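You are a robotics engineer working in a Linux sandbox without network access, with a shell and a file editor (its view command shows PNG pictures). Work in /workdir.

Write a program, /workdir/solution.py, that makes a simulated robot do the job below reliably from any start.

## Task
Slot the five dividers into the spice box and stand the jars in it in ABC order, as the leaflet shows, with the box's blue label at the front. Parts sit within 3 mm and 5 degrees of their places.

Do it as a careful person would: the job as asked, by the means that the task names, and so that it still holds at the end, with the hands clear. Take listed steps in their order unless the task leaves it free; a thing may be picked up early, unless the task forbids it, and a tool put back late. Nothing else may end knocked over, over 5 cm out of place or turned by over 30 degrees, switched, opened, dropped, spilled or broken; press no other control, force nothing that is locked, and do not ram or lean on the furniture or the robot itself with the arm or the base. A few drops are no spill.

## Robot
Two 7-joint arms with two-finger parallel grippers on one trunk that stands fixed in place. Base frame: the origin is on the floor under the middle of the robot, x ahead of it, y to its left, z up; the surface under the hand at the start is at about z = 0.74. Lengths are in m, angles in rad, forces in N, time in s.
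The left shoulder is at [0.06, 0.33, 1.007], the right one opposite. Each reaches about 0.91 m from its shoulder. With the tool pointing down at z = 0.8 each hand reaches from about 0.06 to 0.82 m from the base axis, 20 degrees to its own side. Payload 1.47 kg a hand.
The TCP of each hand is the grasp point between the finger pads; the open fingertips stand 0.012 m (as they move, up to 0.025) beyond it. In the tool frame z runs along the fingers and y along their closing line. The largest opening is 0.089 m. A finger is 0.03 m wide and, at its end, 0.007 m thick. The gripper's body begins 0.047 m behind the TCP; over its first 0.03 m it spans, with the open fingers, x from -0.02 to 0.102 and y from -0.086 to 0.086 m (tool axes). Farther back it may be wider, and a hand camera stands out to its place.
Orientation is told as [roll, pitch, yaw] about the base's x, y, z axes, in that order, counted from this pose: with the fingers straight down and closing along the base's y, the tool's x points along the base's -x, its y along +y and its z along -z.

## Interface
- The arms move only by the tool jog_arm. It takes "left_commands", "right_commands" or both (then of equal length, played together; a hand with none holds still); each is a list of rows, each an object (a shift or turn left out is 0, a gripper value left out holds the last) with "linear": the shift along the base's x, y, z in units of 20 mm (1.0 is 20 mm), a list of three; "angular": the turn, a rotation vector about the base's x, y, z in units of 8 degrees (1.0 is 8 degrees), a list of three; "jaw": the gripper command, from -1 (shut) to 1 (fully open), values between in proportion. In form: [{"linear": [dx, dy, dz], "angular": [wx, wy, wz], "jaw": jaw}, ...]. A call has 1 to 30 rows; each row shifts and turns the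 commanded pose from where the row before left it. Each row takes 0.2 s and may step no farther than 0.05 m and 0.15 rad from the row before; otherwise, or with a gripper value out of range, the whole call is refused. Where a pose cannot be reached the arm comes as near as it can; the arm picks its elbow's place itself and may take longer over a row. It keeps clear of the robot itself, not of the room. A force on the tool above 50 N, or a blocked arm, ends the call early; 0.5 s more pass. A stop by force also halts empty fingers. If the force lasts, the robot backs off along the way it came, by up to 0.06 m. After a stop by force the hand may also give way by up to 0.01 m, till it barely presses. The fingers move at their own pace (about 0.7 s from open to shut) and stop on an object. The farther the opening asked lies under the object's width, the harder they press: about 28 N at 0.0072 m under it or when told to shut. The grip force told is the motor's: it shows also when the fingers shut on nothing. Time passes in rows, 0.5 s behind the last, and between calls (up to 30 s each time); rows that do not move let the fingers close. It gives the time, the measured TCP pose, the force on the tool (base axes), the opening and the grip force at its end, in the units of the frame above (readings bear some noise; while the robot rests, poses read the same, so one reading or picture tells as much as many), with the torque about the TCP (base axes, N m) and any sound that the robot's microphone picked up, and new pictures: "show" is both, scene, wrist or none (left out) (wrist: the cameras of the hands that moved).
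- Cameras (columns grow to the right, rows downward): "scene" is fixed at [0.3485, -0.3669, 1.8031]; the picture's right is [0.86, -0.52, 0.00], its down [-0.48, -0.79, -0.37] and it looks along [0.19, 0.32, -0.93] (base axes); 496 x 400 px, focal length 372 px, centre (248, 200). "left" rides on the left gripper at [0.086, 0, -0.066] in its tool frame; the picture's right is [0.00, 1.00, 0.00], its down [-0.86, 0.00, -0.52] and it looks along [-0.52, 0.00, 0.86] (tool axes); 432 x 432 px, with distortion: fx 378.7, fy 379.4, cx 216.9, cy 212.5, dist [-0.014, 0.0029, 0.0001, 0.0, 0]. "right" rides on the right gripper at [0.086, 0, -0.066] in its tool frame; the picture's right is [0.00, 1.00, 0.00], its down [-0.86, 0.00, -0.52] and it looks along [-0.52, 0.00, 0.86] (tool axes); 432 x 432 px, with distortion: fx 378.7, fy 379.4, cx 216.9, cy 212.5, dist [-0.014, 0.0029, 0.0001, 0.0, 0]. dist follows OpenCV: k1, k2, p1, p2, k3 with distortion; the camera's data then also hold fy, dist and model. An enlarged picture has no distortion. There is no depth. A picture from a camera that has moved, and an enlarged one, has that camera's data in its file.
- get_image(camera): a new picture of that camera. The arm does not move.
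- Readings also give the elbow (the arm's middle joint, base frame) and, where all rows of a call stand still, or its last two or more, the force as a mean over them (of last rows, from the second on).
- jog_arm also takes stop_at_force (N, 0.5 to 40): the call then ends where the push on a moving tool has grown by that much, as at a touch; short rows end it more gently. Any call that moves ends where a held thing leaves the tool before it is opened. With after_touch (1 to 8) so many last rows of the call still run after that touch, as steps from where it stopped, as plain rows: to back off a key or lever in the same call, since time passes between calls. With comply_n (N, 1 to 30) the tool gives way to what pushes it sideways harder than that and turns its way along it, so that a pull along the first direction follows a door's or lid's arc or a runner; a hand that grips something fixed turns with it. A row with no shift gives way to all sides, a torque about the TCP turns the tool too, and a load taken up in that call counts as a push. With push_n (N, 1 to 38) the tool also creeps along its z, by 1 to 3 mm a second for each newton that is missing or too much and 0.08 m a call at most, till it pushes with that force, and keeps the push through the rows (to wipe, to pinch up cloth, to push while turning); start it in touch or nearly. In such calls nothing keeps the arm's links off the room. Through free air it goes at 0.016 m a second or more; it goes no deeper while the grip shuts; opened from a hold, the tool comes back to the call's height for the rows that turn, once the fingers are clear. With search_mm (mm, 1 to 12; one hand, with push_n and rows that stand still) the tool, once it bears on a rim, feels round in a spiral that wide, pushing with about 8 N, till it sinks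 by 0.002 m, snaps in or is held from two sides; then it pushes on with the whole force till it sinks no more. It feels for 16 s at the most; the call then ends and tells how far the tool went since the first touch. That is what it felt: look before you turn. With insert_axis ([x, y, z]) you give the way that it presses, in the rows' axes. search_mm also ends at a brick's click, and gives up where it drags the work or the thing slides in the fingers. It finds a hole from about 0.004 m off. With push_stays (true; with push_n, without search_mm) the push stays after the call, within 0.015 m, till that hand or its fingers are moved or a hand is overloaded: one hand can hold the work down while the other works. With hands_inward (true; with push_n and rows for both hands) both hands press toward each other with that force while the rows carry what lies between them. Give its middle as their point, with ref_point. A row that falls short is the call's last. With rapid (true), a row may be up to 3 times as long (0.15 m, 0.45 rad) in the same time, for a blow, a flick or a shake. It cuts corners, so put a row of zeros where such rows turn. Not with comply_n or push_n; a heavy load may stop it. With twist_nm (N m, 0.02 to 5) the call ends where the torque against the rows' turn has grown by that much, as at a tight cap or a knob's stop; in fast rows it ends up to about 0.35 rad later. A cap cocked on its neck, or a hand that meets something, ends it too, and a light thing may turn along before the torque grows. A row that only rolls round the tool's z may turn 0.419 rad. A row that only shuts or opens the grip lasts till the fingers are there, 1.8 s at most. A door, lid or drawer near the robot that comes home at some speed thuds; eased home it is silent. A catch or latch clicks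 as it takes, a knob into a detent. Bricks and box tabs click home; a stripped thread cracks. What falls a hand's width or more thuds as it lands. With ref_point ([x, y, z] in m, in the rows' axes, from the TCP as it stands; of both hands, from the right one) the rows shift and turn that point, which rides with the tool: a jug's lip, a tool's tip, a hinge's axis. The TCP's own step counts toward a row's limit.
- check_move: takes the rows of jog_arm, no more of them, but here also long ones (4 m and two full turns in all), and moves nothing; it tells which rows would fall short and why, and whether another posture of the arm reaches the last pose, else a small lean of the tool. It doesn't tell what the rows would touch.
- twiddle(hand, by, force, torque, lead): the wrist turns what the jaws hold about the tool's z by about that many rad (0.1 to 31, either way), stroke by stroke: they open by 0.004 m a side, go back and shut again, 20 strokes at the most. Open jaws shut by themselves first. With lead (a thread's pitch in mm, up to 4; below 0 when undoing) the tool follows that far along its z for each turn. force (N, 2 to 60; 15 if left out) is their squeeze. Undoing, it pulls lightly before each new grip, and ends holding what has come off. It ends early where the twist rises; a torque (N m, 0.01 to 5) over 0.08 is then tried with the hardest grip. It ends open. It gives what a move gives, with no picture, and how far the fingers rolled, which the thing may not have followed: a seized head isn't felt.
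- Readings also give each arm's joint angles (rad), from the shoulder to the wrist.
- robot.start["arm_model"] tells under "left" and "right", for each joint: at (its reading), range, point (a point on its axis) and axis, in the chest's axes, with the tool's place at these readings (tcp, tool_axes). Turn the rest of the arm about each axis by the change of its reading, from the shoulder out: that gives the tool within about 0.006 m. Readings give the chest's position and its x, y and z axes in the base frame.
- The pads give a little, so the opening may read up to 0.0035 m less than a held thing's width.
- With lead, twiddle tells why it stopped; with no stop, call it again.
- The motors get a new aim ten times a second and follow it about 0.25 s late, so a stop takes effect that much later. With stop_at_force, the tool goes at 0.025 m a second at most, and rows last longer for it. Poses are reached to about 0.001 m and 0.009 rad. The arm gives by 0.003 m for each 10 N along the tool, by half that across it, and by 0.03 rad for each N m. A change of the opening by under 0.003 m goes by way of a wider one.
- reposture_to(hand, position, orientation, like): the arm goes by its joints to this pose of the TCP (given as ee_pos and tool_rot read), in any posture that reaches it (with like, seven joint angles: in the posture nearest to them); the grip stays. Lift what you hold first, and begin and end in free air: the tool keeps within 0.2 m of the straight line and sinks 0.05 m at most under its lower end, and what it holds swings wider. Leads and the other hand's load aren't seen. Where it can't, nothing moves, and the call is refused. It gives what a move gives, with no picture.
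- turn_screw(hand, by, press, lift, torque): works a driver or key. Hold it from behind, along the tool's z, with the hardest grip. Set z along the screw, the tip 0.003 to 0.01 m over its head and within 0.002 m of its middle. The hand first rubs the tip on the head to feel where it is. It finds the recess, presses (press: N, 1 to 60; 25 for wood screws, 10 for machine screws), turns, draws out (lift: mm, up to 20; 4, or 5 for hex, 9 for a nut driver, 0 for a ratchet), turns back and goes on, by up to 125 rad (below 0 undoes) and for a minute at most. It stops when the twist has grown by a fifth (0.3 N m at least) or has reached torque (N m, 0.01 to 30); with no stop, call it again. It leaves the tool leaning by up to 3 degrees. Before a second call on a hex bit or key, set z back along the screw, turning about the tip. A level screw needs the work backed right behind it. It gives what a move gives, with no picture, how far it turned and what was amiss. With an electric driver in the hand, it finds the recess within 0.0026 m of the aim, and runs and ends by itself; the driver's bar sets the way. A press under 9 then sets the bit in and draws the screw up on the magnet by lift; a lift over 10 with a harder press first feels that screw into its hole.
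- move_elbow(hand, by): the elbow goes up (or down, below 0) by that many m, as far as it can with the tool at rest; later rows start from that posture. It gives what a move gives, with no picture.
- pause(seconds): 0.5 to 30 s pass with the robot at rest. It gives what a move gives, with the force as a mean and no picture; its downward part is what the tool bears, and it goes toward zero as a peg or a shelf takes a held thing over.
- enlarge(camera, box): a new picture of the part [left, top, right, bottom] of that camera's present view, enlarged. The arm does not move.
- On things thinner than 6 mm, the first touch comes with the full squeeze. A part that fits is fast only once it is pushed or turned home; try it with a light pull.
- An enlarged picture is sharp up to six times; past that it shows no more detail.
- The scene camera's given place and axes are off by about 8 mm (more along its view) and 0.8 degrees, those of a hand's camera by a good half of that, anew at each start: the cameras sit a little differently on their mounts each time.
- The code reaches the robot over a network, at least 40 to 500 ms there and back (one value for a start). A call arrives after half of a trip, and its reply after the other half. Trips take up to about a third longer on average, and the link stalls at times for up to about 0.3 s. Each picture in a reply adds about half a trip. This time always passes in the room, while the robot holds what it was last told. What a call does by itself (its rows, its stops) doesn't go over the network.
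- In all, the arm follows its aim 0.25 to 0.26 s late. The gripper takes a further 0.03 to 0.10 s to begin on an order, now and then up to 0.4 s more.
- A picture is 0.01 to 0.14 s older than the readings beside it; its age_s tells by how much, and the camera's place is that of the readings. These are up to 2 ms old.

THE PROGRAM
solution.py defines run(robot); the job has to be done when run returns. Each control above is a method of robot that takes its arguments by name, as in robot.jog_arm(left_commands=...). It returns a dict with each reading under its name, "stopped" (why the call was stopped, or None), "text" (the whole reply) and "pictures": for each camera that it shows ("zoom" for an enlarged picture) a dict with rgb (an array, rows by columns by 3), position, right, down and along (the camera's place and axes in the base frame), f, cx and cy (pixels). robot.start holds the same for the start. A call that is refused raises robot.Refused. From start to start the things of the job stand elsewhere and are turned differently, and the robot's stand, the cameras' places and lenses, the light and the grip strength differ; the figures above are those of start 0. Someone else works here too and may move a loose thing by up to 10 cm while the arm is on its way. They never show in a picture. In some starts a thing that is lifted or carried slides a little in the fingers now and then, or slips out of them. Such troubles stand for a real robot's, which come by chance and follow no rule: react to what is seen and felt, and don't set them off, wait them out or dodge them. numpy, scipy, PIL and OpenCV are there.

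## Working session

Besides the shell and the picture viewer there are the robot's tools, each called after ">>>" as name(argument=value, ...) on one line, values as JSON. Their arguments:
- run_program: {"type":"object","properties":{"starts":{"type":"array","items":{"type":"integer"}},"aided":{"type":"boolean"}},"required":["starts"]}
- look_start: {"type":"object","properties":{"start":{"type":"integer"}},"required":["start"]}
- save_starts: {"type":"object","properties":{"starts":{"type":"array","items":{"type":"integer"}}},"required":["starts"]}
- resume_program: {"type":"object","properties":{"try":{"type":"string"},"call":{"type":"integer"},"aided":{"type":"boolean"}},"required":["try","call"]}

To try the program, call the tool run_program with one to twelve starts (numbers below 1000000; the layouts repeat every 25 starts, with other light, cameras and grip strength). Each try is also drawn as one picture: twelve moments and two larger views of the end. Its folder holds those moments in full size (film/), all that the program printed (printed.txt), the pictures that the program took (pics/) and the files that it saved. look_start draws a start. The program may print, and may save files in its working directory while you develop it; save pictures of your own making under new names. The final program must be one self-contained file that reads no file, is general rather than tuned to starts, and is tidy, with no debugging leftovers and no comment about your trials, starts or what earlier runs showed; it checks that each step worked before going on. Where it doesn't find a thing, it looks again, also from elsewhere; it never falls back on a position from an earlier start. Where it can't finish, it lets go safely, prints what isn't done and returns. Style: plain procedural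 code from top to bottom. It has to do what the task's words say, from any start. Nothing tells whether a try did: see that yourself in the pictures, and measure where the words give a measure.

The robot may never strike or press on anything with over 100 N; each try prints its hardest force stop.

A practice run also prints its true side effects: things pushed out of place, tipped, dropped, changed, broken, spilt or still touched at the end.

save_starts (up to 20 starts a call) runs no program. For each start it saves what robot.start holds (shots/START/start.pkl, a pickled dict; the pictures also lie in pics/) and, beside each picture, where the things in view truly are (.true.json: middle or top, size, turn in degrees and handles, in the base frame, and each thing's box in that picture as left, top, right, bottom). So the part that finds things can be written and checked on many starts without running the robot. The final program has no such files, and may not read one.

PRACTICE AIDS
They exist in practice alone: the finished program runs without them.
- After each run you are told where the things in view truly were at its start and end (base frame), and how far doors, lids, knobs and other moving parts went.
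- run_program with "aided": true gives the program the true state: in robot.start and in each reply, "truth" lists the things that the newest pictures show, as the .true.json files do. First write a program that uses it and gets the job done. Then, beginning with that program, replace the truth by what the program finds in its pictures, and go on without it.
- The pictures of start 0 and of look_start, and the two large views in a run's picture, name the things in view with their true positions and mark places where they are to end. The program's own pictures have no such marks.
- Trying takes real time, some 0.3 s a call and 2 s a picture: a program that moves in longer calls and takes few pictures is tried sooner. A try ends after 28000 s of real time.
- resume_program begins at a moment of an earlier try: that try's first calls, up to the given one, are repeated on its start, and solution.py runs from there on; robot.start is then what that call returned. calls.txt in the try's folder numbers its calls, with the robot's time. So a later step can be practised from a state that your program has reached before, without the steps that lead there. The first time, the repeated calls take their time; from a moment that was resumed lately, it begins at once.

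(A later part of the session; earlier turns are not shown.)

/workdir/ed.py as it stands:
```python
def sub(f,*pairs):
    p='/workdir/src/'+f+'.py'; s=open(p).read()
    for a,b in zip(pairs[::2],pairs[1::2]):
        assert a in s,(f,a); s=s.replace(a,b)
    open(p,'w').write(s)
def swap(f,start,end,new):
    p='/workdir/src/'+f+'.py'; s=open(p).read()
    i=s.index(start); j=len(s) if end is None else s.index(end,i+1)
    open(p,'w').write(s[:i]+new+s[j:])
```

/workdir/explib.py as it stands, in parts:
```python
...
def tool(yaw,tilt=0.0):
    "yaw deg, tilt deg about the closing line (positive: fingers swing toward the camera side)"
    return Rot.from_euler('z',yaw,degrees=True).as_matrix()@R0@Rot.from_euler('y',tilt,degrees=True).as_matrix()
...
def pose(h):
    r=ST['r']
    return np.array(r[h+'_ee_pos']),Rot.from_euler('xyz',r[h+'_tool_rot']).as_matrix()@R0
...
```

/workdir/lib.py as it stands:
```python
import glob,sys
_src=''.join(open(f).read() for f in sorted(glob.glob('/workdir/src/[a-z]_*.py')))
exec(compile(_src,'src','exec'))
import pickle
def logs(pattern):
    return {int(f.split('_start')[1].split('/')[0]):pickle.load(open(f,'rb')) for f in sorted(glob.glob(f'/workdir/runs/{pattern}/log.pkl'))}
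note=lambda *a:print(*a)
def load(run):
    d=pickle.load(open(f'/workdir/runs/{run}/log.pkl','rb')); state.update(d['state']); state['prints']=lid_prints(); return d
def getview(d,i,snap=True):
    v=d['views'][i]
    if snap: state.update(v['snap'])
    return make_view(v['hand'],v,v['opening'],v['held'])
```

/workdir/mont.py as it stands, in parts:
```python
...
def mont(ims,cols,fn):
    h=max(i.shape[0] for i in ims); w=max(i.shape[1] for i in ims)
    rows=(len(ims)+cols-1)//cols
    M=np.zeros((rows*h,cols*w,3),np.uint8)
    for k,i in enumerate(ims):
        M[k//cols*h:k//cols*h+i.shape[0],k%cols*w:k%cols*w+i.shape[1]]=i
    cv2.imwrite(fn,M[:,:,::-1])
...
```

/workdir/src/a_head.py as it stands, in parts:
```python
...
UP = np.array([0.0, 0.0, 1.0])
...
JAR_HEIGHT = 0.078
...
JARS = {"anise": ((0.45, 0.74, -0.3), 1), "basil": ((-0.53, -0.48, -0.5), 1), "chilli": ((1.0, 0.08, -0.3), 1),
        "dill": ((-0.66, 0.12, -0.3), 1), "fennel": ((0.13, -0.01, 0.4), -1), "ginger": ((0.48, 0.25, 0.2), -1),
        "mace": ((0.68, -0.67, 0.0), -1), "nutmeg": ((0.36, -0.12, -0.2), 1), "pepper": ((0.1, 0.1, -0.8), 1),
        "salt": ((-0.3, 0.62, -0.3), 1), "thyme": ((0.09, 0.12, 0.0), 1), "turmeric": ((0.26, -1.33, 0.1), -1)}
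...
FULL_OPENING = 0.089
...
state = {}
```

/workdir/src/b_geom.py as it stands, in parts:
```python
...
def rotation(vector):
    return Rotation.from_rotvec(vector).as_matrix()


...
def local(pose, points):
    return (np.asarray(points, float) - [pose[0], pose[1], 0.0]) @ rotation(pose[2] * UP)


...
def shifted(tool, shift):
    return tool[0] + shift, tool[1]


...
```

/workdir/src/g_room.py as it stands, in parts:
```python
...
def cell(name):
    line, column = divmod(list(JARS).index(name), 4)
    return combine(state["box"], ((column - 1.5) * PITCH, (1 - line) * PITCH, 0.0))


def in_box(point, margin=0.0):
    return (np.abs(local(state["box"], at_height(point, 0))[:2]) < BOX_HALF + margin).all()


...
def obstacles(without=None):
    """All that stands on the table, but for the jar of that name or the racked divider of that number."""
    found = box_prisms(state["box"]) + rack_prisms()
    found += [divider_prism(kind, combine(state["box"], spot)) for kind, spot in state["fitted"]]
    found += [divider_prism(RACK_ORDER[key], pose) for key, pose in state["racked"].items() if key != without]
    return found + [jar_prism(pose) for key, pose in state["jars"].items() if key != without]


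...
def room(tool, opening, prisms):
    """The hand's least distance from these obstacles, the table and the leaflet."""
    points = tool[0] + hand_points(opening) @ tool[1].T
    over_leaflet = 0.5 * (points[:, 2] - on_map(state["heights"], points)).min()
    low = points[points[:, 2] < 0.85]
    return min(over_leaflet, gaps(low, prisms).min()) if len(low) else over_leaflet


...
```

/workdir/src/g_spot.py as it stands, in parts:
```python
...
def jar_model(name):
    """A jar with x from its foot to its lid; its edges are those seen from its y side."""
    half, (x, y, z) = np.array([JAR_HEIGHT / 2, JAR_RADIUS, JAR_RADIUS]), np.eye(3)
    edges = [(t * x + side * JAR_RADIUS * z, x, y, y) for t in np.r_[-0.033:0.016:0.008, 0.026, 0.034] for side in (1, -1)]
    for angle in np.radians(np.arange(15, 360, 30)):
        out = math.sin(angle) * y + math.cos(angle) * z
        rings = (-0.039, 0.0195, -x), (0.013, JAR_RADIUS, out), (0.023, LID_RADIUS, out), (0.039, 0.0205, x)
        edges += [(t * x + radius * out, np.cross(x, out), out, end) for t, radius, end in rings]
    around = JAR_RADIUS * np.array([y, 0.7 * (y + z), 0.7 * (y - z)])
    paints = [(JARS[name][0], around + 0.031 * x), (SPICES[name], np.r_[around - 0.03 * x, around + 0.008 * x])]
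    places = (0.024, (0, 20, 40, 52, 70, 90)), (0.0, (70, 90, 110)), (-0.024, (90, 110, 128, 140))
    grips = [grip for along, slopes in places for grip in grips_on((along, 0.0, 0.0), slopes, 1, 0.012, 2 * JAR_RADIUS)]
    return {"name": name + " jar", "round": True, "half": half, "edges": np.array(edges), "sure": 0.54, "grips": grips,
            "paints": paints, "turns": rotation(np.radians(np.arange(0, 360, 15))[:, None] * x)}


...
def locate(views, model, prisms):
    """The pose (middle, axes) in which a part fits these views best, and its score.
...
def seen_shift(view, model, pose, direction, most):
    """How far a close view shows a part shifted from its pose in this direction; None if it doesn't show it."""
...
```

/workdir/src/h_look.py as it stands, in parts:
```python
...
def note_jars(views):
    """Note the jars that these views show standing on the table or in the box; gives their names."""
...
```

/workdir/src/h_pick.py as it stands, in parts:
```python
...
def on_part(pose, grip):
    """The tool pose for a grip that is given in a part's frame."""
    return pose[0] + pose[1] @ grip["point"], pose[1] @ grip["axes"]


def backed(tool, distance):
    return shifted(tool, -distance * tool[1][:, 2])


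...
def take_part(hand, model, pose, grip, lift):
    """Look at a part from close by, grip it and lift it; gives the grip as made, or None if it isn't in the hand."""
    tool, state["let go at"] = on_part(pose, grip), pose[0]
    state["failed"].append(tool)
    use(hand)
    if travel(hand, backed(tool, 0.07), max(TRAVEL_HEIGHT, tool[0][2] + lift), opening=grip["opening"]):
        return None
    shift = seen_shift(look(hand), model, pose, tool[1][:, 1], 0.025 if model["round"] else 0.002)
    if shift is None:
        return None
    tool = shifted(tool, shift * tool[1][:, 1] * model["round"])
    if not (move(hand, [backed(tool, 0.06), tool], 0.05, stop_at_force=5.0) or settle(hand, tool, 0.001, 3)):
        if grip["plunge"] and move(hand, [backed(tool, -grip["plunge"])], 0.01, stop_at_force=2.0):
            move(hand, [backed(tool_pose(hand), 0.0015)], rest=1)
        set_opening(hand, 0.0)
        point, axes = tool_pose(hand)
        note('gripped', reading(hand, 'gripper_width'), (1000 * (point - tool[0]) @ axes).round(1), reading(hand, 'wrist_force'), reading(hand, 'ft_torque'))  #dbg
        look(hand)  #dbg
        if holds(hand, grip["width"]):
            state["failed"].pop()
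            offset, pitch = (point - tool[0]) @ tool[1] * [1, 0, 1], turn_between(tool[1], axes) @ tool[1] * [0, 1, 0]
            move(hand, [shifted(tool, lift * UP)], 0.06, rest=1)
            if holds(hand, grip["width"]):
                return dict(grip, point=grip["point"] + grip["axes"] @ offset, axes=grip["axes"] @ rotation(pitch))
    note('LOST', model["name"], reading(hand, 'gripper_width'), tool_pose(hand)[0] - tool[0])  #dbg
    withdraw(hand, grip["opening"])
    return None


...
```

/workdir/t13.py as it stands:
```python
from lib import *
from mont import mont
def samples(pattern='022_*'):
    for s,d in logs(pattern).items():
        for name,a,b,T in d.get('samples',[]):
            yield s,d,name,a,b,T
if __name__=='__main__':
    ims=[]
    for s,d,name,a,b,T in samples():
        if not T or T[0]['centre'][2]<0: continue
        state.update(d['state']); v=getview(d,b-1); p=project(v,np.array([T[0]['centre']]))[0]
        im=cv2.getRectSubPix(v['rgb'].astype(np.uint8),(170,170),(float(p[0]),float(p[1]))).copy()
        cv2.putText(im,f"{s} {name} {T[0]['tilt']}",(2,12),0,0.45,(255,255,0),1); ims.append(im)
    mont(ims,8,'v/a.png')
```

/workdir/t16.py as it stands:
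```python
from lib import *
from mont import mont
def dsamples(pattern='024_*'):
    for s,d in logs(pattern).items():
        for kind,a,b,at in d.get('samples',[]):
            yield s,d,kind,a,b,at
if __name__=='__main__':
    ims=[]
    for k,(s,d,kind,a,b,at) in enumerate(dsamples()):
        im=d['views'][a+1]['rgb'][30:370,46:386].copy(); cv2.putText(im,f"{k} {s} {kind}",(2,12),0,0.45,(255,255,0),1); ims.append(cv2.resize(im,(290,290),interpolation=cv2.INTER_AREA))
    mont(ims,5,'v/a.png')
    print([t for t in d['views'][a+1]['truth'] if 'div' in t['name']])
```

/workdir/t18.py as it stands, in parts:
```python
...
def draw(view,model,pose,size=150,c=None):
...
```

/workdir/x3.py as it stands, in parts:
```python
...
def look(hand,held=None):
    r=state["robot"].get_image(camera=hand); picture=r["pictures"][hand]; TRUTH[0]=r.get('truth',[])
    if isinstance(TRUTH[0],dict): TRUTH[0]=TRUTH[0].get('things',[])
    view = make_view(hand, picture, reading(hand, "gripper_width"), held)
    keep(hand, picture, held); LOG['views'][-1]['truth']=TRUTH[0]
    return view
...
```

```bash
cd /workdir && grep -v settle runs/026_start313/notes.txt | cut -c1-220 | head -120
```

```text
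[38 c16 v6] spot box 0.83 [ 0.648  0.02  -3.037]
[52 c22 v9] calibrated right 1.0 [ 0.6445  0.0165 -3.0737] [-0.8  3.3  9.6 -3.2 -6.4 -0.3  2.1]
[52 c22 v9] rack 0.77 [ 0.608 -0.268 -2.094]
[52 c22 v9]   straighten right [-0.253, 0.738, 1.222, 1.449, -0.656, 1.178, -1.127]
[60 c24 v9]   straightened right [0.192, -0.112, -0.014, 1.925, 0.002, 1.326, 0.178]
[62 c26 v10] rack 0.79 [ 0.608 -0.264 -2.094]
[62 c26 v10] rack found [ 0.6088 -0.2639 -2.1177] [ 68.6 -41.9  -0.7]
[78 c31 v12]   straighten left [1.578, 0.361, -1.178, 1.918, 0.597, 0.592, -0.396]
[85 c33 v12]   straightened left [0.262, -0.106, -0.079, 1.918, -0.005, 1.332, 0.183]
[89 c35 v13] calibrated left 0.99 [ 0.6435  0.0161 -3.0738] [  5.4   1.  -10.4  -0.8   0.5  -2.6   0.7]
[89 c35 v13] label 0.0 1.0
[89 c35 v13] jars {'dill': [0.621, 0.167, -1.679], 'ginger': [0.514, 0.186, -1.177], 'salt': [0.627, 0.233, -1.573], 'pepper': [0.722, 0.174, -1.574], 'basil': [0.714, 0.251, -1.913], 'thyme': [0.526, 0.281, -1.6], 'anis
[89 c35 v13] slide [0.644 0.016 0.068] [ 0.455 -0.005 -1.571] 41 left [-0.118  0.     0.795] []
[96 c37 v14]   hover None 0.57 0.2
[119 c45 v15] box left [ 2.6  0.5 23.1]
[128 c48 v16] box right [1.5 0.4 0.4]
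[132 c50 v17] divider 1 [ 0.5746 -0.2425 -2.1173] [0.  0.6 0.4]
[132 c50 v17] move divider right 0 0.0 2  
[135 c52 v18]   hover long divider 0.45 0.1
[140 c54 v18] gripped 0.0047 [ 0.1 -0.3 -0.1] [0.0, 0.2, 0.2] [-0.01, 0.0, 0.0]
[153 c61 v20] lowered [ 0.2  0.3 36.8] [-0.12  0.23  0.07] [-0.4, 0.1, 0.5] [-0.01, 0.01, -0.04]
[160 c62 v20] lowered [ 0.2  0.3 33.2] [-0.01  0.29  0.07] [-1.0, -0.8, -0.1] [-0.05, 0.02, -0.05]
[166 c63 v20] lowered [0.8 0.5 7.1] [-0.01  0.29  0.07] [-3.5, -0.6, 1.3] [0.0, 0.04, -0.05]
[173 c64 v20] lowered [ 0.8  0.2 -0.1] [-0.01  0.29  0.07] [-2.2, 0.5, 1.4] [-0.02, -0.01, -0.04]
[187 c70 v20] pressed [-0.8 -0.9]
[191 c72 v21] box right [-0.1 -0.1 -0. ]
[194 c74 v22] divider 3 [ 0.6431 -0.2844 -2.1184] [ 0.2  0.3 -0.7]
[194 c74 v22] move divider right 0 0.0 2  
[194 c74 v22]   straighten right [1.909, -0.414, -1.932, 2.007, 0.147, 0.733, -1.215]
[202 c76 v22]   straightened right [0.251, -0.11, -0.068, 1.923, -0.007, 1.33, 0.185]
[205 c78 v23]   hover long divider 0.48 -0.3
[211 c80 v23] gripped 0.0048 [ 0.1 -0.4  0.5] [0.3, 0.4, -0.2] [0.01, -0.01, 0.01]
[224 c87 v25] lowered [ 1.3  0.1 41.5] [-0.05 -0.12 -0.15] [-0.3, 0.7, -0.7] [0.0, 0.05, 0.0]
[230 c88 v25] lowered [ 1.   0.6 37.3] [ 0.28  0.12 -0.15] [0.0, -0.5, -0.6] [-0.03, 0.03, -0.06]
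[237 c89 v25] lowered [ 0.9  0.1 31. ] [ 0.28  0.12 -0.15] [-0.1, -0.5, -0.7] [-0.05, 0.0, -0.01]
[244 c90 v25] lowered [2.  0.3 3.8] [-0.06  0.11 -0.15] [-1.0, 0.0, 1.9] [-0.18, 0.04, 0.0]
[251 c91 v25] lowered [0.7 0.5 3.7] [ 0.05  0.12 -0.15] [0.1, 0.2, 0.6] [-0.13, 0.0, -0.02]
[258 c92 v25] lowered [1.  0.4 3.7] [ 0.05  0.12 -0.15] [-2.7, 0.1, 2.7] [-0.09, 0.04, 0.05]
[264 c93 v25] lowered [1.4 0.4 3.8] [ 0.17  0.12 -0.15] [-0.4, 0.0, -0.3] [0.0, -0.02, 0.04]
[271 c94 v25] lowered [0.7 0.3 3.9] [ 0.17  0.23 -0.15] [-1.4, -2.4, 2.9] [-0.04, 0.02, 0.01]
[278 c95 v25] lowered [1.2 0.4 3.9] [ 0.17  0.12 -0.15] [-0.4, -0.9, -0.7] [0.0, -0.06, 0.02]
[284 c96 v25] lowered [1.3 0.1 3.9] [ 0.17  0.12 -0.15] [-0.4, 0.4, 1.0] [0.07, 0.0, -0.02]
[291 c97 v25] lowered [ 1.1 -0.   3.9] [ 0.28  0.12 -0.15] [-1.9, -0.1, 3.0] [0.0, 0.04, 0.02]
[298 c98 v25] lowered [ 0.9 -0.   3.9] [ 0.28  0.12 -0.15] [-0.3, 1.1, -0.2] [0.02, -0.01, 0.04]
[319 c105 v25] pressed [-0.6 -1. ]
[323 c107 v26] box right [ 0.2  0.4 -1.7]
[326 c109 v27] divider 0 [ 0.5406 -0.2217 -2.1179] [ 0.1  0.6 -0.2]
[326 c109 v27] move divider right 0 0.0 2  
[329 c111 v28]   hover short divider 0.44 -0.4
[336 c114 v28] gripped 0.0048 [-0.1 -0.4 -0.1] [-0.2, -0.1, -1.2] [0.0, 0.0, 0.02]
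[348 c121 v30] lowered [-0.8 -0.4 38.4] [ 0.11  0.06 -0.07] [-1.0, -0.1, 0.0] [0.0, -0.01, 0.0]
[355 c122 v30] lowered [-0.9 -1.  33.6] [ 0.   -0.06 -0.07] [1.2, -0.1, -0.1] [-0.01, -0.11, 0.0]
[362 c123 v30] lowered [-0.8 -1.   1.5] [ 0.11  0.17 -0.07] [0.0, 2.9, -0.5] [0.03, 0.01, -0.01]
[374 c129 v30] pressed [-0.9 -0.7]
[378 c131 v31] box right [ 0.1  0.1 -0. ]
[382 c133 v32] divider 2 [ 0.6087 -0.2633 -2.1178] [-0.   0.6 -0.2]
[382 c133 v32] move divider right 0 0.0 2  
[382 c133 v32]   straighten right [1.656, -0.513, -1.628, 2.143, -0.059, 0.689, -1.037]
[388 c135 v32]   straightened right [0.211, -0.112, -0.03, 1.927, -0.005, 1.326, 0.182]
[391 c137 v33]   hover short divider 0.44 -0.1
[397 c139 v33] gripped 0.0048 [ 0.4  0.5 -0.3] [0.1, 0.2, 0.9] [0.01, -0.01, 0.0]
[409 c146 v35] lowered [-1.8 -0.3 39.2] [-0.    0.11  0.05] [0.8, 0.3, -0.2] [0.01, -0.03, 0.02]
[416 c147 v35] lowered [-1.4 -0.5 33.4] [ 0.06  0.   -0.07] [1.2, 0.0, -0.3] [-0.01, 0.03, -0.02]
[423 c148 v35] lowered [-1.5 -0.   6.4] [ 0.   -0.    0.05] [1.3, -1.0, 0.2] [-0.02, -0.05, 0.05]
[429 c149 v35] lowered [-1.4 -0.2 -0.1] [ 0.11  0.   -0.07] [1.7, -0.2, 3.0] [0.04, -0.04, -0.05]
[442 c155 v35] pressed [-0.7 -0.8]
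[446 c157 v36] box right [-0.7  0.1  0.4]
[450 c159 v37] divider 4 [ 0.6768 -0.3051 -2.118 ] [-0.3  0.4 -0.4]
[450 c159 v37] move divider right 0 0.0 2  
[453 c161 v38]   hover short divider 0.44 -0.1
[460 c164 v38] gripped 0.0046 [ 0.8  0.3 -0.1] [-0.5, 0.8, 0.4] [0.02, -0.04, 0.01]
[472 c170 v40] lowered [ 0.2  0.1 34.4] [0.11 0.12 0.02] [0.6, -0.6, -1.0] [-0.02, -0.01, -0.05]
[479 c171 v40] lowered [-0.2 -0.6  3.7] [0.11 0.12 0.14] [0.3, -0.8, 0.0] [0.0, 0.03, 0.0]
[486 c172 v40] lowered [-0.2 -0.2  0. ] [0.11 0.06 0.14] [-1.3, -0.2, 2.7] [-0.01, -0.05, 0.03]
[498 c178 v40] pressed [-1.1 -0.9]
[508 c181 v41] box left [-1.1 -0.5 -0.2]
[512 c183 v42] take anise left [ 0.633  0.332 -1.654] -20.0 0.0 {'anise': 0.9, 'nutmeg': 0.93} [ 0.1  0.4 -2.4]
[534 c194 v43] set [ 0.9 -0.6 -0.1] [-0.9, 0.3, 0.3] 0.0428
[538 c197 v44] stood anise True [0.8 1. ] -0.4
[542 c199 v45] take basil left [ 0.714  0.251 -1.913] 40.0 0.0 {'basil': 0.91} [-0.5  0.8  0.6]
[562 c208 v46] set [-0.1 -1.   0. ] [0.5, 0.5, 0.2] 0.0425
[566 c211 v47] stood basil True [ 1.  -0.2] -0.9
[570 c213 v48] take chilli left [ 0.453  0.42  -2.374] 14.0 0.0 {} False
[576 c217 v50] take chilli left [ 0.485  0.356 -2.333] 16.0 0.0 {'chilli': 0.9, 'nutmeg': 0.88} [ 0.2  0.1 -9.5]
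[598 c227 v51] set [ 0.6 -0.4  0.3] [1.0, 0.3, 0.7] 0.0424
[602 c230 v52] stood chilli True [0.4 0.9] 0.2
[607 c232 v53] take dill left [ 0.621  0.167 -1.679] -66.0 0.0 {'dill': 0.95} [-1.  -0.7 -1. ]
[626 c240 v54] set [-0.8  1.3 -0.3] [-0.4, -0.4, -1.1] 0.0423
[630 c243 v55] stood dill True [-1.6 -0.8] -0.2
[630 c243 v55] aside fennel left [ 0.68   0.3   -1.331]
[635 c245 v56] take fennel left [ 0.801  0.299 -1.331] -1.0 15.0 {'turmeric': 0.77, 'fennel': 0.86} [ 0.1  0.3 -6.9]
[654 c254 v57] set [-0.3  1.3  0.4] [-0.3, -0.6, 0.0] 0.0422
[658 c257 v58] stood fennel True [-1.  -0.3] -2.3
[661 c259 v59] take fennel left [ 0.68   0.301 -1.371] -19.0 0.0 {'fennel': 0.91} [0.4 0.2 0.5]
[682 c269 v60] set [-0.3 -0.9  0.1] [-0.2, -0.5, 0.5] 0.0424
[686 c272 v61] stood fennel True [ 1.1 -0.6] -0.6
[689 c274 v62] take ginger left [ 0.514  0.186 -1.177] -22.0 0.0 {'ginger': 0.83} [ -0.4  -0.5 -15.3]
[711 c286 v63] set [ 0.5  0.3 -0.1] [0.3, 0.0, 0.2] 0.0428
[715 c289 v64] stood ginger True [-0.2  0.7] -0.3
[720 c291 v65] take mace left [ 0.611  0.448 -1.781] 33.0 0.0 {'mace': 0.81} [ 0.4 -0.  -1.9]
[744 c302 v66] set [-0.6 -0.1  0. ] [0.0, 0.6, -0.1] 0.0427
[747 c305 v67] stood mace True [-0.1 -1.1] 0.2
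[752 c307 v68] take nutmeg left [ 0.547  0.359 -2.089] 15.0 0.0 {'nutmeg': 0.93} [ 0.   0.1 -3.4]
[775 c318 v69] set [ 0.2 -0.2 -0.3] [-0.4, -0.1, 0.2] 0.0429
[779 c321 v70] stood nutmeg True [-0.2  0.1] 0.2
[783 c323 v71] take pepper left [ 0.722  0.174 -1.574] -15.0 0.0 {'pepper': 0.94} [ 0.1  0.2 -2.4]
[806 c334 v72] set [ 0.   0.1 -0. ] [-0.3, 0.5, 0.0] 0.0425
[809 c337 v73] stood pepper True [-0.4 -0.1] -0.3
[813 c339 v74] take salt left [ 0.627  0.233 -1.573] -45.0 0.0 {'salt': 0.9} [0.5 0.3 0.3]
[832 c347 v75] set [-0.1 -0.1  0. ] [0.2, -0.3, 0.1] 0.0426
[836 c350 v76] stood salt True [0.1 0.1] -0.1
[840 c352 v77] take thyme left [ 0.525  0.281 -1.603] -47.0 0.0 {'thyme': 0.89} [ 1.  -0.8 -1.9]
[860 c361 v78] set [ 0.8 -0.3  0.1] [0.4, -0.9, -0.4] 0.0425
[863 c364 v79] stood thyme True [0.4 0.7] -0.6
[863 c364 v79] aside turmeric left [ 0.68   0.22  -1.922]
[868 c366 v80] take turmeric left [ 0.804  0.225 -1.922] -5.0 15.0 {'turmeric': 0.82} [0.4 0.  8.2]
[888 c375 v81] set [0.8 0.1 0.1] [1.3, -0.2, -0.5] 0.0423
[891 c378 v82] stood turmeric True [-0.6  0.9] -0.2
[898 c380 v83] take turmeric left [ 0.681  0.22  -1.925] -155.0 0.0 {'turmeric': 0.87} [-0.3  0.  -0.1]
[917 c388 v84] set [0.6 0.8 0.2] [0.0, 0.4, -0.4] 0.0428
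```

View /workdir/runs/026_start313/film.png

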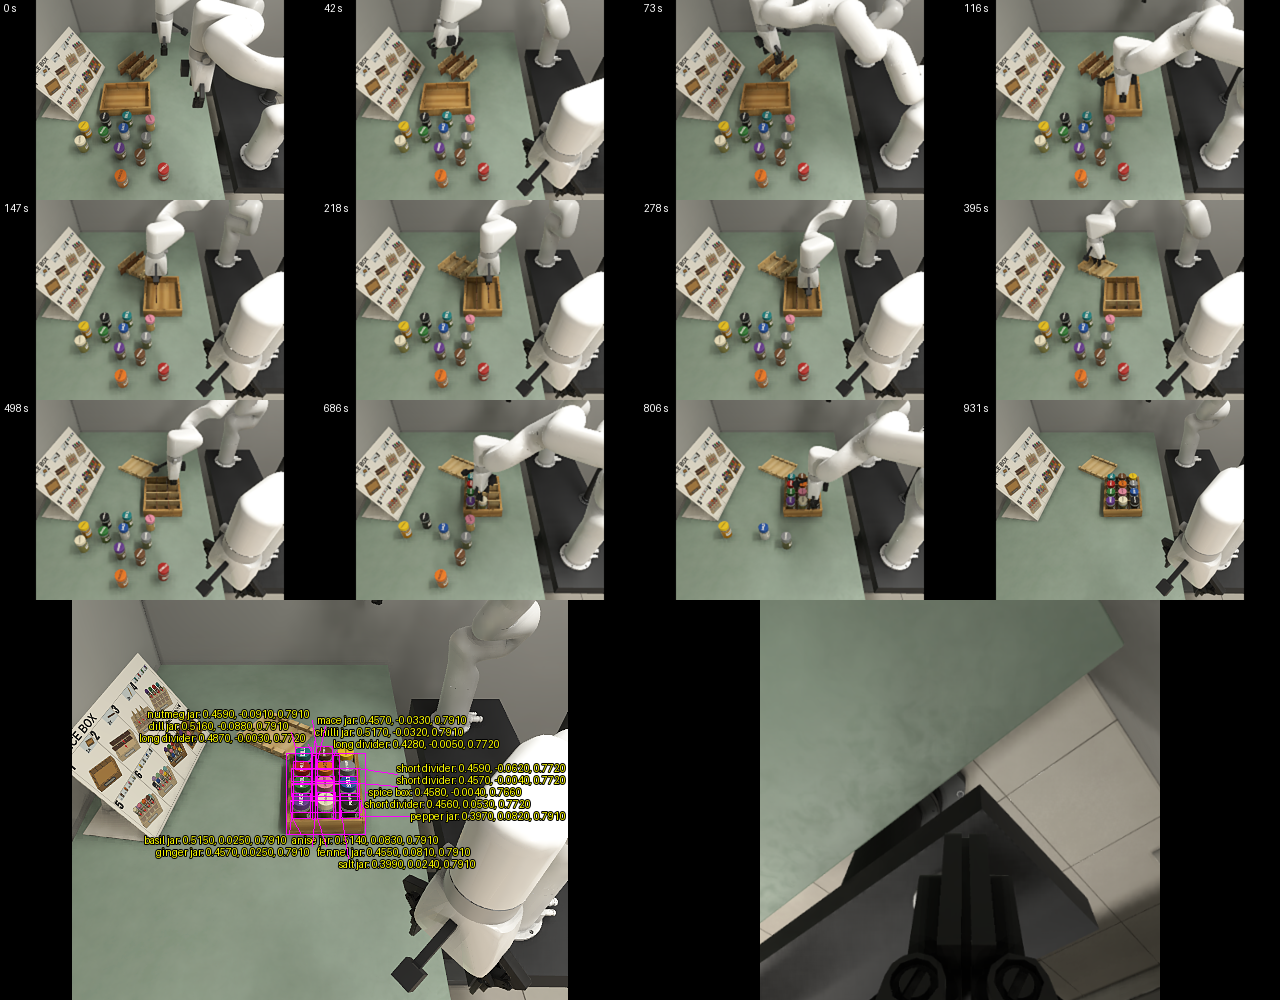

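```bash
cd /workdir && cat t22.py && cat t18.py | head -40
```

```text
from t16 import *
import t13,time,sys
from multiprocessing import Pool
import lib
lib.note=lambda *a:None
cv2.setNumThreads(1)
D=list(dsamples()); J=[x for x in t13.samples() if x[5] and x[5][0]['centre'][2]>0]
def desc(model,plan):
    if plan is None: return 'NONE'
    hand,n,pose,rest=plan; g=model['grips'][n]; t=on_part(pose,g)
    return f"{hand} up{g['up']} along {g['along']:.3f} slope {math.degrees(math.acos(-g['axes'][0,2])):.0f} tilt {math.degrees(math.acos(-t[1][2,2])):.0f} wrist {math.degrees(wrist_angle(hand,*t)):.0f} room {1000*room(t,g['opening'],PR):.1f} {'REST' if rest else ''}"
def div(k):
    global PR
    s,d,kind,a,b,at=D[k]; state.update(d['state']); views=[getview(d,i) for i in range(a,b)]; state['failed']=[]
    model=divider_model(kind); PR=prisms=obstacles(); pose,score=locate(views,model,prisms)
    if pose[1][2, 2] < -0.7: pose = pose[0], pose[1] * [1, -1, -1]
    t=time.time(); spot=GROOVES[0 if kind=='long' else 3][1]
    onward=ways_into(model,combine(state['box'],spot),prisms); plan=plan_pick(model,pose,prisms,onward)
    return f"{k} {kind} {pose[0].round(3)} up {pose[1][2,2]:.2f} ways {len(onward)} {desc(model,plan)} t {time.time()-t:.1f}"
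def jar(k):
    global PR
    s,d,name,a,b,T=J[k]; state.update(d['state']); views=[getview(d,i) for i in range(b-3,b)]; state['failed']=[]
    model=jar_model(name); PR=prisms=obstacles(name); pose,score=locate(views,model,prisms); out=['NONE']
    t=time.time()
    def fake(m,p,pr,on,f=plan_pick):
        plan=f(m,p,pr,on); out[0]=desc(m,plan)+f' ways {len(on)}'; return None
    lib.plan_pick=fake
    try: right_jar(name,pose)
    except RuntimeError: pass
    lib.plan_pick=fake.__defaults__[0]
    return f"{k} {name} {pose[0].round(3)} tilt {T[0]['tilt']} {out[0]} t {time.time()-t:.1f}"
if __name__=='__main__':
    np.set_printoptions(suppress=True)
    P=Pool(2)
    if 'd' in sys.argv[1]: print('\n'.join(P.map(div,range(len(D)))))
    if 'j' in sys.argv[1]: print('\n'.join(P.map(jar,range(len(J)))))
from t13 import *
import time,sys
from multiprocessing import Pool
cv2.setNumThreads(1)
S=[x for x in samples() if x[5] and x[5][0]['centre'][2]>0]
def draw(view,model,pose,size=150,c=None):
    centre,axes=pose; sight=unit(camera(view)[0]-centre)
    if model['round']:
        across=unit(np.cross(axes[:,0],sight)); axes=np.stack([axes[:,0],np.cross(across,axes[:,0]),across],-1)
    E=model['edges']; s=sight@axes; vis=(E[:,2]@s>0)|(E[:,3]@s>0)
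    px=project(view,centre+E[vis,0]@axes.T)
    im=view['rgb'].astype(np.uint8).copy()
    for p in px: cv2.circle(im,(int(round(p[0])),int(round(p[1]))),1,(0,255,255),-1)
    p=project(view,(centre+model['half'][0]*axes[:,0] if model['round'] else centre+model['half'][2]*axes[:,2])[None])[0]; cv2.circle(im,(int(p[0]),int(p[1])),3,(255,0,255),-1)
    p=project(view,(centre if c is None else c)[None])[0]
    return cv2.getRectSubPix(im,(size,size),(float(p[0]),float(p[1]))).copy()
def one(k):
    s,d,name,a,b,T=S[k]; state.update(d['state']); views=[getview(d,i) for i in range(b-3,b)]
    t=time.time(); model=jar_model(name); pose,score=locate(views,model,obstacles(name))
    c=np.array(T[0]['centre']); im=draw(views[-1],model,pose,150,c)
    cols=[]
    for v in views:
        sight=unit(camera(v)[0]-pose[0]); across=unit(np.cross(pose[1][:,0],sight)); A=np.stack([pose[1][:,0],np.cross(across,pose[1][:,0]),across],-1)
        cols.append([np.median(shades_at(v,(pose[0]+sp@A.T)[None])[0][0],0) for _,sp in model['paints']])
    cols=np.median(cols,0).round(2)
    cv2.putText(im,f"{k} {name} {score:.2f}",(2,12),0,0.45,(255,255,0),1)
    return im,f"{k} {s} {name:8} {score:.2f} err {(1000*(pose[0]-c)).round(1)} tilt {math.degrees(math.acos(pose[1][2,0])):.0f}/{T[0]['tilt']} t {time.time()-t:.1f} {cols[0]} {cols[1]}"
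if __name__=='__main__':
    np.set_printoptions(suppress=True)
    R=Pool(2).map(one,range(len(S)))
    for im,l in R: print(l)
    mont([r[0] for r in R],8,'v/a.png')
```

```bash
cd /workdir && PYTHONPATH=/workdir python - <<'E'
from ed import *
sub('g_spot','''    return {"name": name + " jar",''','''    grips += [dict(grips[0], point=0.003 * y, axes=np.stack([-flip * z, flip * x, -y], 1), width=JAR_HEIGHT,
                   opening=FULL_OPENING) for flip in (1, -1)]
    return {"name": name + " jar",''')
sub('h_pick','''    shift = seen_shift(look(hand), model, pose, tool[1][:, 1], 0.025 if model["round"] else 0.002)
''','''    across = pose[1][:, 3 - grip["up"]]
    shift = seen_shift(look(hand), model, pose, across, 0.025 if model["round"] else 0.002)
''','shifted(tool, shift * tool[1][:, 1] * model["round"])','shifted(tool, shift * across * model["round"])')
E
python t22.py j 2>&1 | cut -c1-200
cat > t23.py <<'E'
from lib import *
import lib,glob
np.set_printoptions(suppress=True,linewidth=200)
for f in sorted(glob.glob('runs/023_*')+glob.glob('runs/026_*')+glob.glob('runs/017_*')):
    d=load(f[5:]); i=len(d['views'])-1
    if not d['views'][i]['tag'].startswith('measure_box') and 'measure_box' not in d['views'][i]['tag']: continue
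    v=getview(d,i); state.update(d['state']); before={k:p.copy() for k,p in state['jars'].items()}; state['jars']=dict(before)
    if not all(in_box(p) for p in before.values()): continue
    seen=note_jars([v])
    diff=np.array([(state['jars'][n]-before[n]) for n in seen]); err=np.array([state['jars'][n]-cell(n) for n in seen])
    print(f[5:],len(seen),set(JARS)-seen,'diff max',(1000*np.abs(diff[:,:2]).max()).round(1),np.degrees(np.abs(diff[:,2]).max()).round(1),'err max',(1000*np.linalg.norm(err[:,:2],axis=1).max()).round(1),np.degrees(np.abs(err[:,2]).max()).round(1),'mean',(1000*diff[:,:2].mean(0)).round(1))
E
python t23.py
```

```text
0 basil [ 0.617 -0.163  0.762] tilt 90 right up1 along 0.024 slope 52 tilt 38 wrist -79 room 1.2  ways 16 t 1.2
1 chilli [ 0.577 -0.119  0.78 ] tilt 180 right up1 along -0.024 slope 140 tilt 38 wrist 61 room 12.9 REST ways 16 t 2.4
2 dill [ 0.581 -0.003  0.762] tilt 90 right up1 along 0.024 slope 90 tilt 7 wrist -12 room 3.7 REST ways 16 t 2.2
3 fennel [0.463 0.057 0.762] tilt 90 NONE ways 16 t 1.2
4 basil [ 0.59  -0.015  0.762] tilt 90 right up1 along 0.024 slope 52 tilt 38 wrist -100 room 1.4  ways 16 t 1.2
5 chilli [0.5   0.09  0.762] tilt 90 right up1 along 0.024 slope 90 tilt 3 wrist 44 room 4.8 REST ways 16 t 1.9
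6 dill [0.696 0.013 0.762] tilt 90 left up1 along -0.024 slope 90 tilt 8 wrist 44 room 3.5 REST ways 16 t 1.5
7 ginger [ 0.447 -0.037  0.813] tilt 90 left up1 along 0.024 slope 40 tilt 50 wrist 73 room 2.1  ways 16 t 1.0
8 mace [0.607 0.163 0.762] tilt 90 left up1 along 0.024 slope 90 tilt 0 wrist 23 room 5.7 REST ways 16 t 1.7
9 pepper [0.461 0.091 0.761] tilt 90 left up1 along 0.000 slope 90 tilt 6 wrist 1 room 3.9 REST ways 16 t 2.3
10 salt [0.507 0.162 0.762] tilt 90 right up1 along 0.000 slope 90 tilt 5 wrist -13 room 4.6 REST ways 16 t 1.3
11 chilli [0.487 0.085 0.762] tilt 90 NONE ways 16 t 1.1
12 dill [ 0.591 -0.146  0.762] tilt 90 right up1 along 0.024 slope 90 tilt 3 wrist -19 room 4.8 REST ways 16 t 1.7
13 fennel [0.403 0.057 0.762] tilt 90 left up1 along 0.024 slope 90 tilt 4 wrist -45 room 5.7 REST ways 16 t 1.6
14 mace [ 0.44  -0.001  0.804] tilt 126 left up1 along -0.024 slope 128 tilt 3 wrist -55 room 9.0 REST ways 16 t 4.6
15 nutmeg [ 0.401 -0.057  0.808] tilt 121 right up1 along 0.000 slope 110 tilt 10 wrist -15 room 2.1 REST ways 16 t 1.5
16 salt [ 0.457 -0.041  0.829] tilt 60 left up1 along 0.024 slope 40 tilt 21 wrist 35 room 4.6  ways 16 t 1.0
17 basil [0.647 0.021 0.763] tilt 90 right up1 along 0.024 slope 52 tilt 36 wrist -113 room 3.0  ways 16 t 1.2
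18 fennel [0.481 0.107 0.762] tilt 90 NONE ways 16 t 1.2
19 pepper [0.38  0.114 0.762] tilt 90 right up1 along 0.024 slope 52 tilt 37 wrist 80 room 1.5  ways 16 t 1.4
20 salt [0.496 0.165 0.78 ] tilt 123 left up1 along 0.000 slope 110 tilt 14 wrist -47 room 6.8 REST ways 16 t 1.8
21 chilli [0.609 0.198 0.762] tilt 90 left up1 along 0.024 slope 90 tilt 6 wrist 80 room 4.7 REST ways 16 t 1.8
22 fennel [0.57  0.163 0.762] tilt 90 NONE ways 16 t 1.2
23 mace [0.528 0.026 0.871] tilt 0 left up1 along 0.024 slope 0 tilt 8 wrist 6 room 70.5  ways 16 t 1.2
24 nutmeg [ 0.535 -0.019  0.83 ] tilt 19 right up1 along 0.024 slope 20 tilt 4 wrist 46 room 24.9  ways 16 t 1.2
25 salt [0.462 0.083 0.806] tilt 53 left up1 along 0.024 slope 20 tilt 35 wrist 14 room 5.1  ways 16 t 1.1
26 basil [ 0.552 -0.023  0.807] tilt 52 right up1 along 0.024 slope 20 tilt 39 wrist 11 room 6.5  ways 16 t 1.3
27 mace [0.485 0.142 0.762] tilt 90 right up1 along 0.024 slope 90 tilt 7 wrist 40 room 5.2 REST ways 16 t 2.0
28 nutmeg [ 0.487 -0.08   0.808] tilt 54 left up1 along 0.024 slope 20 tilt 34 wrist -67 room 8.1  ways 16 t 1.3
29 pepper [0.433 0.054 0.805] tilt 55 left up1 along 0.024 slope 20 tilt 37 wrist 12 room 3.8  ways 16 t 1.4
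30 salt [0.552 0.019 0.828] tilt 67 right up1 along 0.024 slope 40 tilt 36 wrist -26 room 8.0  ways 16 t 1.2
017_start100 11 {'anise'} diff max 1.6 0.2 err max 2.6 0.6 mean [-1.2  0.9]
017_start101 12 set() diff max 2.0 0.3 err max 2.4 0.5 mean [0.2 0. ]
017_start102 12 set() diff max 1.4 0.2 err max 2.0 2.6 mean [-0.5  0.3]
017_start103 12 set() diff max 1.6 0.3 err max 1.9 0.7 mean [ 0.7 -0.4]
017_start104 11 {'anise'} diff max 1.3 0.5 err max 2.2 2.4 mean [ 0.1 -0.6]
017_start106 12 set() diff max 1.1 0.3 err max 1.4 0.4 mean [-0.   0.6]
017_start107 12 set() diff max 0.9 0.3 err max 1.5 2.2 mean [ 0.  -0.2]
017_start108 12 set() diff max 1.1 0.2 err max 2.1 0.5 mean [-0.4 -0.2]
017_start117 12 set() diff max 0.5 0.2 err max 1.4 0.6 mean [-0.  0.]
023_start309 12 set() diff max 0.9 0.2 err max 1.2 0.6 mean [-0.   0.6]
023_start310 12 set() diff max 0.8 0.2 err max 1.8 0.7 mean [-0.6  0.4]
023_start311 12 set() diff max 0.8 0.2 err max 1.4 0.7 mean [ 0.1 -0.2]
023_start314 12 set() diff max 0.8 0.5 err max 1.4 0.6 mean [-0.   0.2]
023_start315 12 set() diff max 0.6 0.4 err max 1.7 0.6 mean [0.2 0.1]
023_start316 12 set() diff max 1.6 0.1 err max 2.2 1.2 mean [-0.2  1. ]
023_start320 11 {'anise'} diff max 1.2 0.2 err max 1.9 0.9 mean [0.2 0.1]
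023_start323 12 set() diff max 0.7 0.1 err max 1.5 0.5 mean [0.1 0.2]
026_start313 12 set() diff max 0.5 0.2 err max 1.9 1.0 mean [-0.1  0. ]
```

```bash
cd /workdir && cat > t24.py <<'E'
from t22 import *
from t18 import draw
np.set_printoptions(suppress=True,linewidth=200)
ims=[]
for k in (3,11,18,22):
    s,d,name,a,b,T=J[k]; state.update(d['state']); views=[getview(d,i) for i in range(b-3,b)]; state['failed']=[]
    model=jar_model(name); prisms=obstacles(name); pose,score=locate(views,model,prisms)
    print(k,name,pose[0].round(3),pose[1][:,0].round(2),'local',local(state['box'],pose[0]).round(4),(pose[1][:,0]@rotation(state['box'][2]*UP)).round(2))
    print('  near',{n:round(float(np.linalg.norm(p[:2]-pose[0][:2])),3) for n,p in state['jars'].items() if np.linalg.norm(p[:2]-pose[0][:2])<0.11}, [n for n,p in state['jars'].items() if in_box(p)])
    res=[]
    for n,g in enumerate(model['grips']):
        for turn in model['turns']:
            t=on_part((pose[0],pose[1]@turn),g)
            if t[1][2,2]<-0.55: res.append((round(1000*min(room(backed(t,q),g['opening'],prisms) for q in (0,0.03,0.07)),1),n,round(math.degrees(math.acos(-t[1][2,2])))))
    print('  ',sorted(res)[::-1][:6], [r for r in sorted(res)[::-1] if r[1]>=len(model['grips'])-2][:4])
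    ims.append(cv2.resize(draw(views[-1],model,pose,220),None,fx=1.5,fy=1.5))
mont(ims,4,'v/a.png')
E
python t24.py
```

```text
3 fennel [0.463 0.057 0.762] [-1.   -0.06  0.02] local [-0.1688  0.0319  0.7623] [ 0.07 -1.    0.02]
  near {'ginger': 0.071, 'nutmeg': 0.081, 'anise': 0.086} ['anise']
   [(np.float64(-0.2), 19, 22), (np.float64(-0.2), 18, 22), (np.float64(-2.0), 17, 30), (np.float64(-2.0), 16, 30), (np.float64(-2.0), 7, 37), (np.float64(-2.0), 6, 37)] [(np.float64(-8.5), 26, 37), (np.float64(-9.8), 27, 37), (np.float64(-13.0), 27, 24), (np.float64(-13.0), 26, 24)]
11 chilli [0.487 0.085 0.762] [-0.72  0.7  -0.  ] local [-0.1828  0.0419  0.7615] [-0.7  -0.72 -0.  ]
  near {'ginger': 0.066, 'nutmeg': 0.046, 'anise': 0.1} ['anise', 'basil']
   [(np.float64(-1.8), 11, 6), (np.float64(-1.8), 10, 6), (np.float64(-3.4), 11, 21), (np.float64(-3.4), 10, 21), (np.float64(-4.0), 10, 36), (np.float64(-4.8), 11, 9)] [(np.float64(-11.4), 27, 9), (np.float64(-11.4), 26, 9), (np.float64(-16.7), 27, 39), (np.float64(-16.7), 27, 24)]
18 fennel [0.481 0.107 0.762] [-0.93 -0.36  0.01] local [-0.1578 -0.0026  0.7619] [ 0.37 -0.93  0.01]
  near {'ginger': 0.044, 'thyme': 0.086, 'anise': 0.094} ['nutmeg', 'anise', 'chilli', 'dill']
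   [(np.float64(-3.9), 20, 24), (np.float64(-4.4), 20, 34), (np.float64(-4.7), 27, 18), (np.float64(-6.2), 20, 46), (np.float64(-6.8), 26, 18), (np.float64(-6.9), 19, 12)] [(np.float64(-4.7), 27, 18), (np.float64(-6.8), 26, 18), (np.float64(-8.9), 27, 3), (np.float64(-8.9), 26, 3)]
22 fennel [0.57  0.163 0.762] [-0.04  1.    0.  ] local [-0.1661  0.0401  0.7617] [-1.   -0.03  0.  ]
  near {'ginger': 0.044, 'nutmeg': 0.105, 'anise': 0.081} ['dill', 'basil', 'nutmeg', 'anise']
   [(np.float64(-7.3), 19, 46), (np.float64(-7.6), 9, 24), (np.float64(-7.6), 8, 24), (np.float64(-7.7), 11, 31), (np.float64(-7.7), 10, 31), (np.float64(-7.7), 5, 56)] [(np.float64(-9.4), 27, 46), (np.float64(-9.4), 26, 46), (np.float64(-13.4), 27, 14), (np.float64(-13.4), 26, 14)]
```

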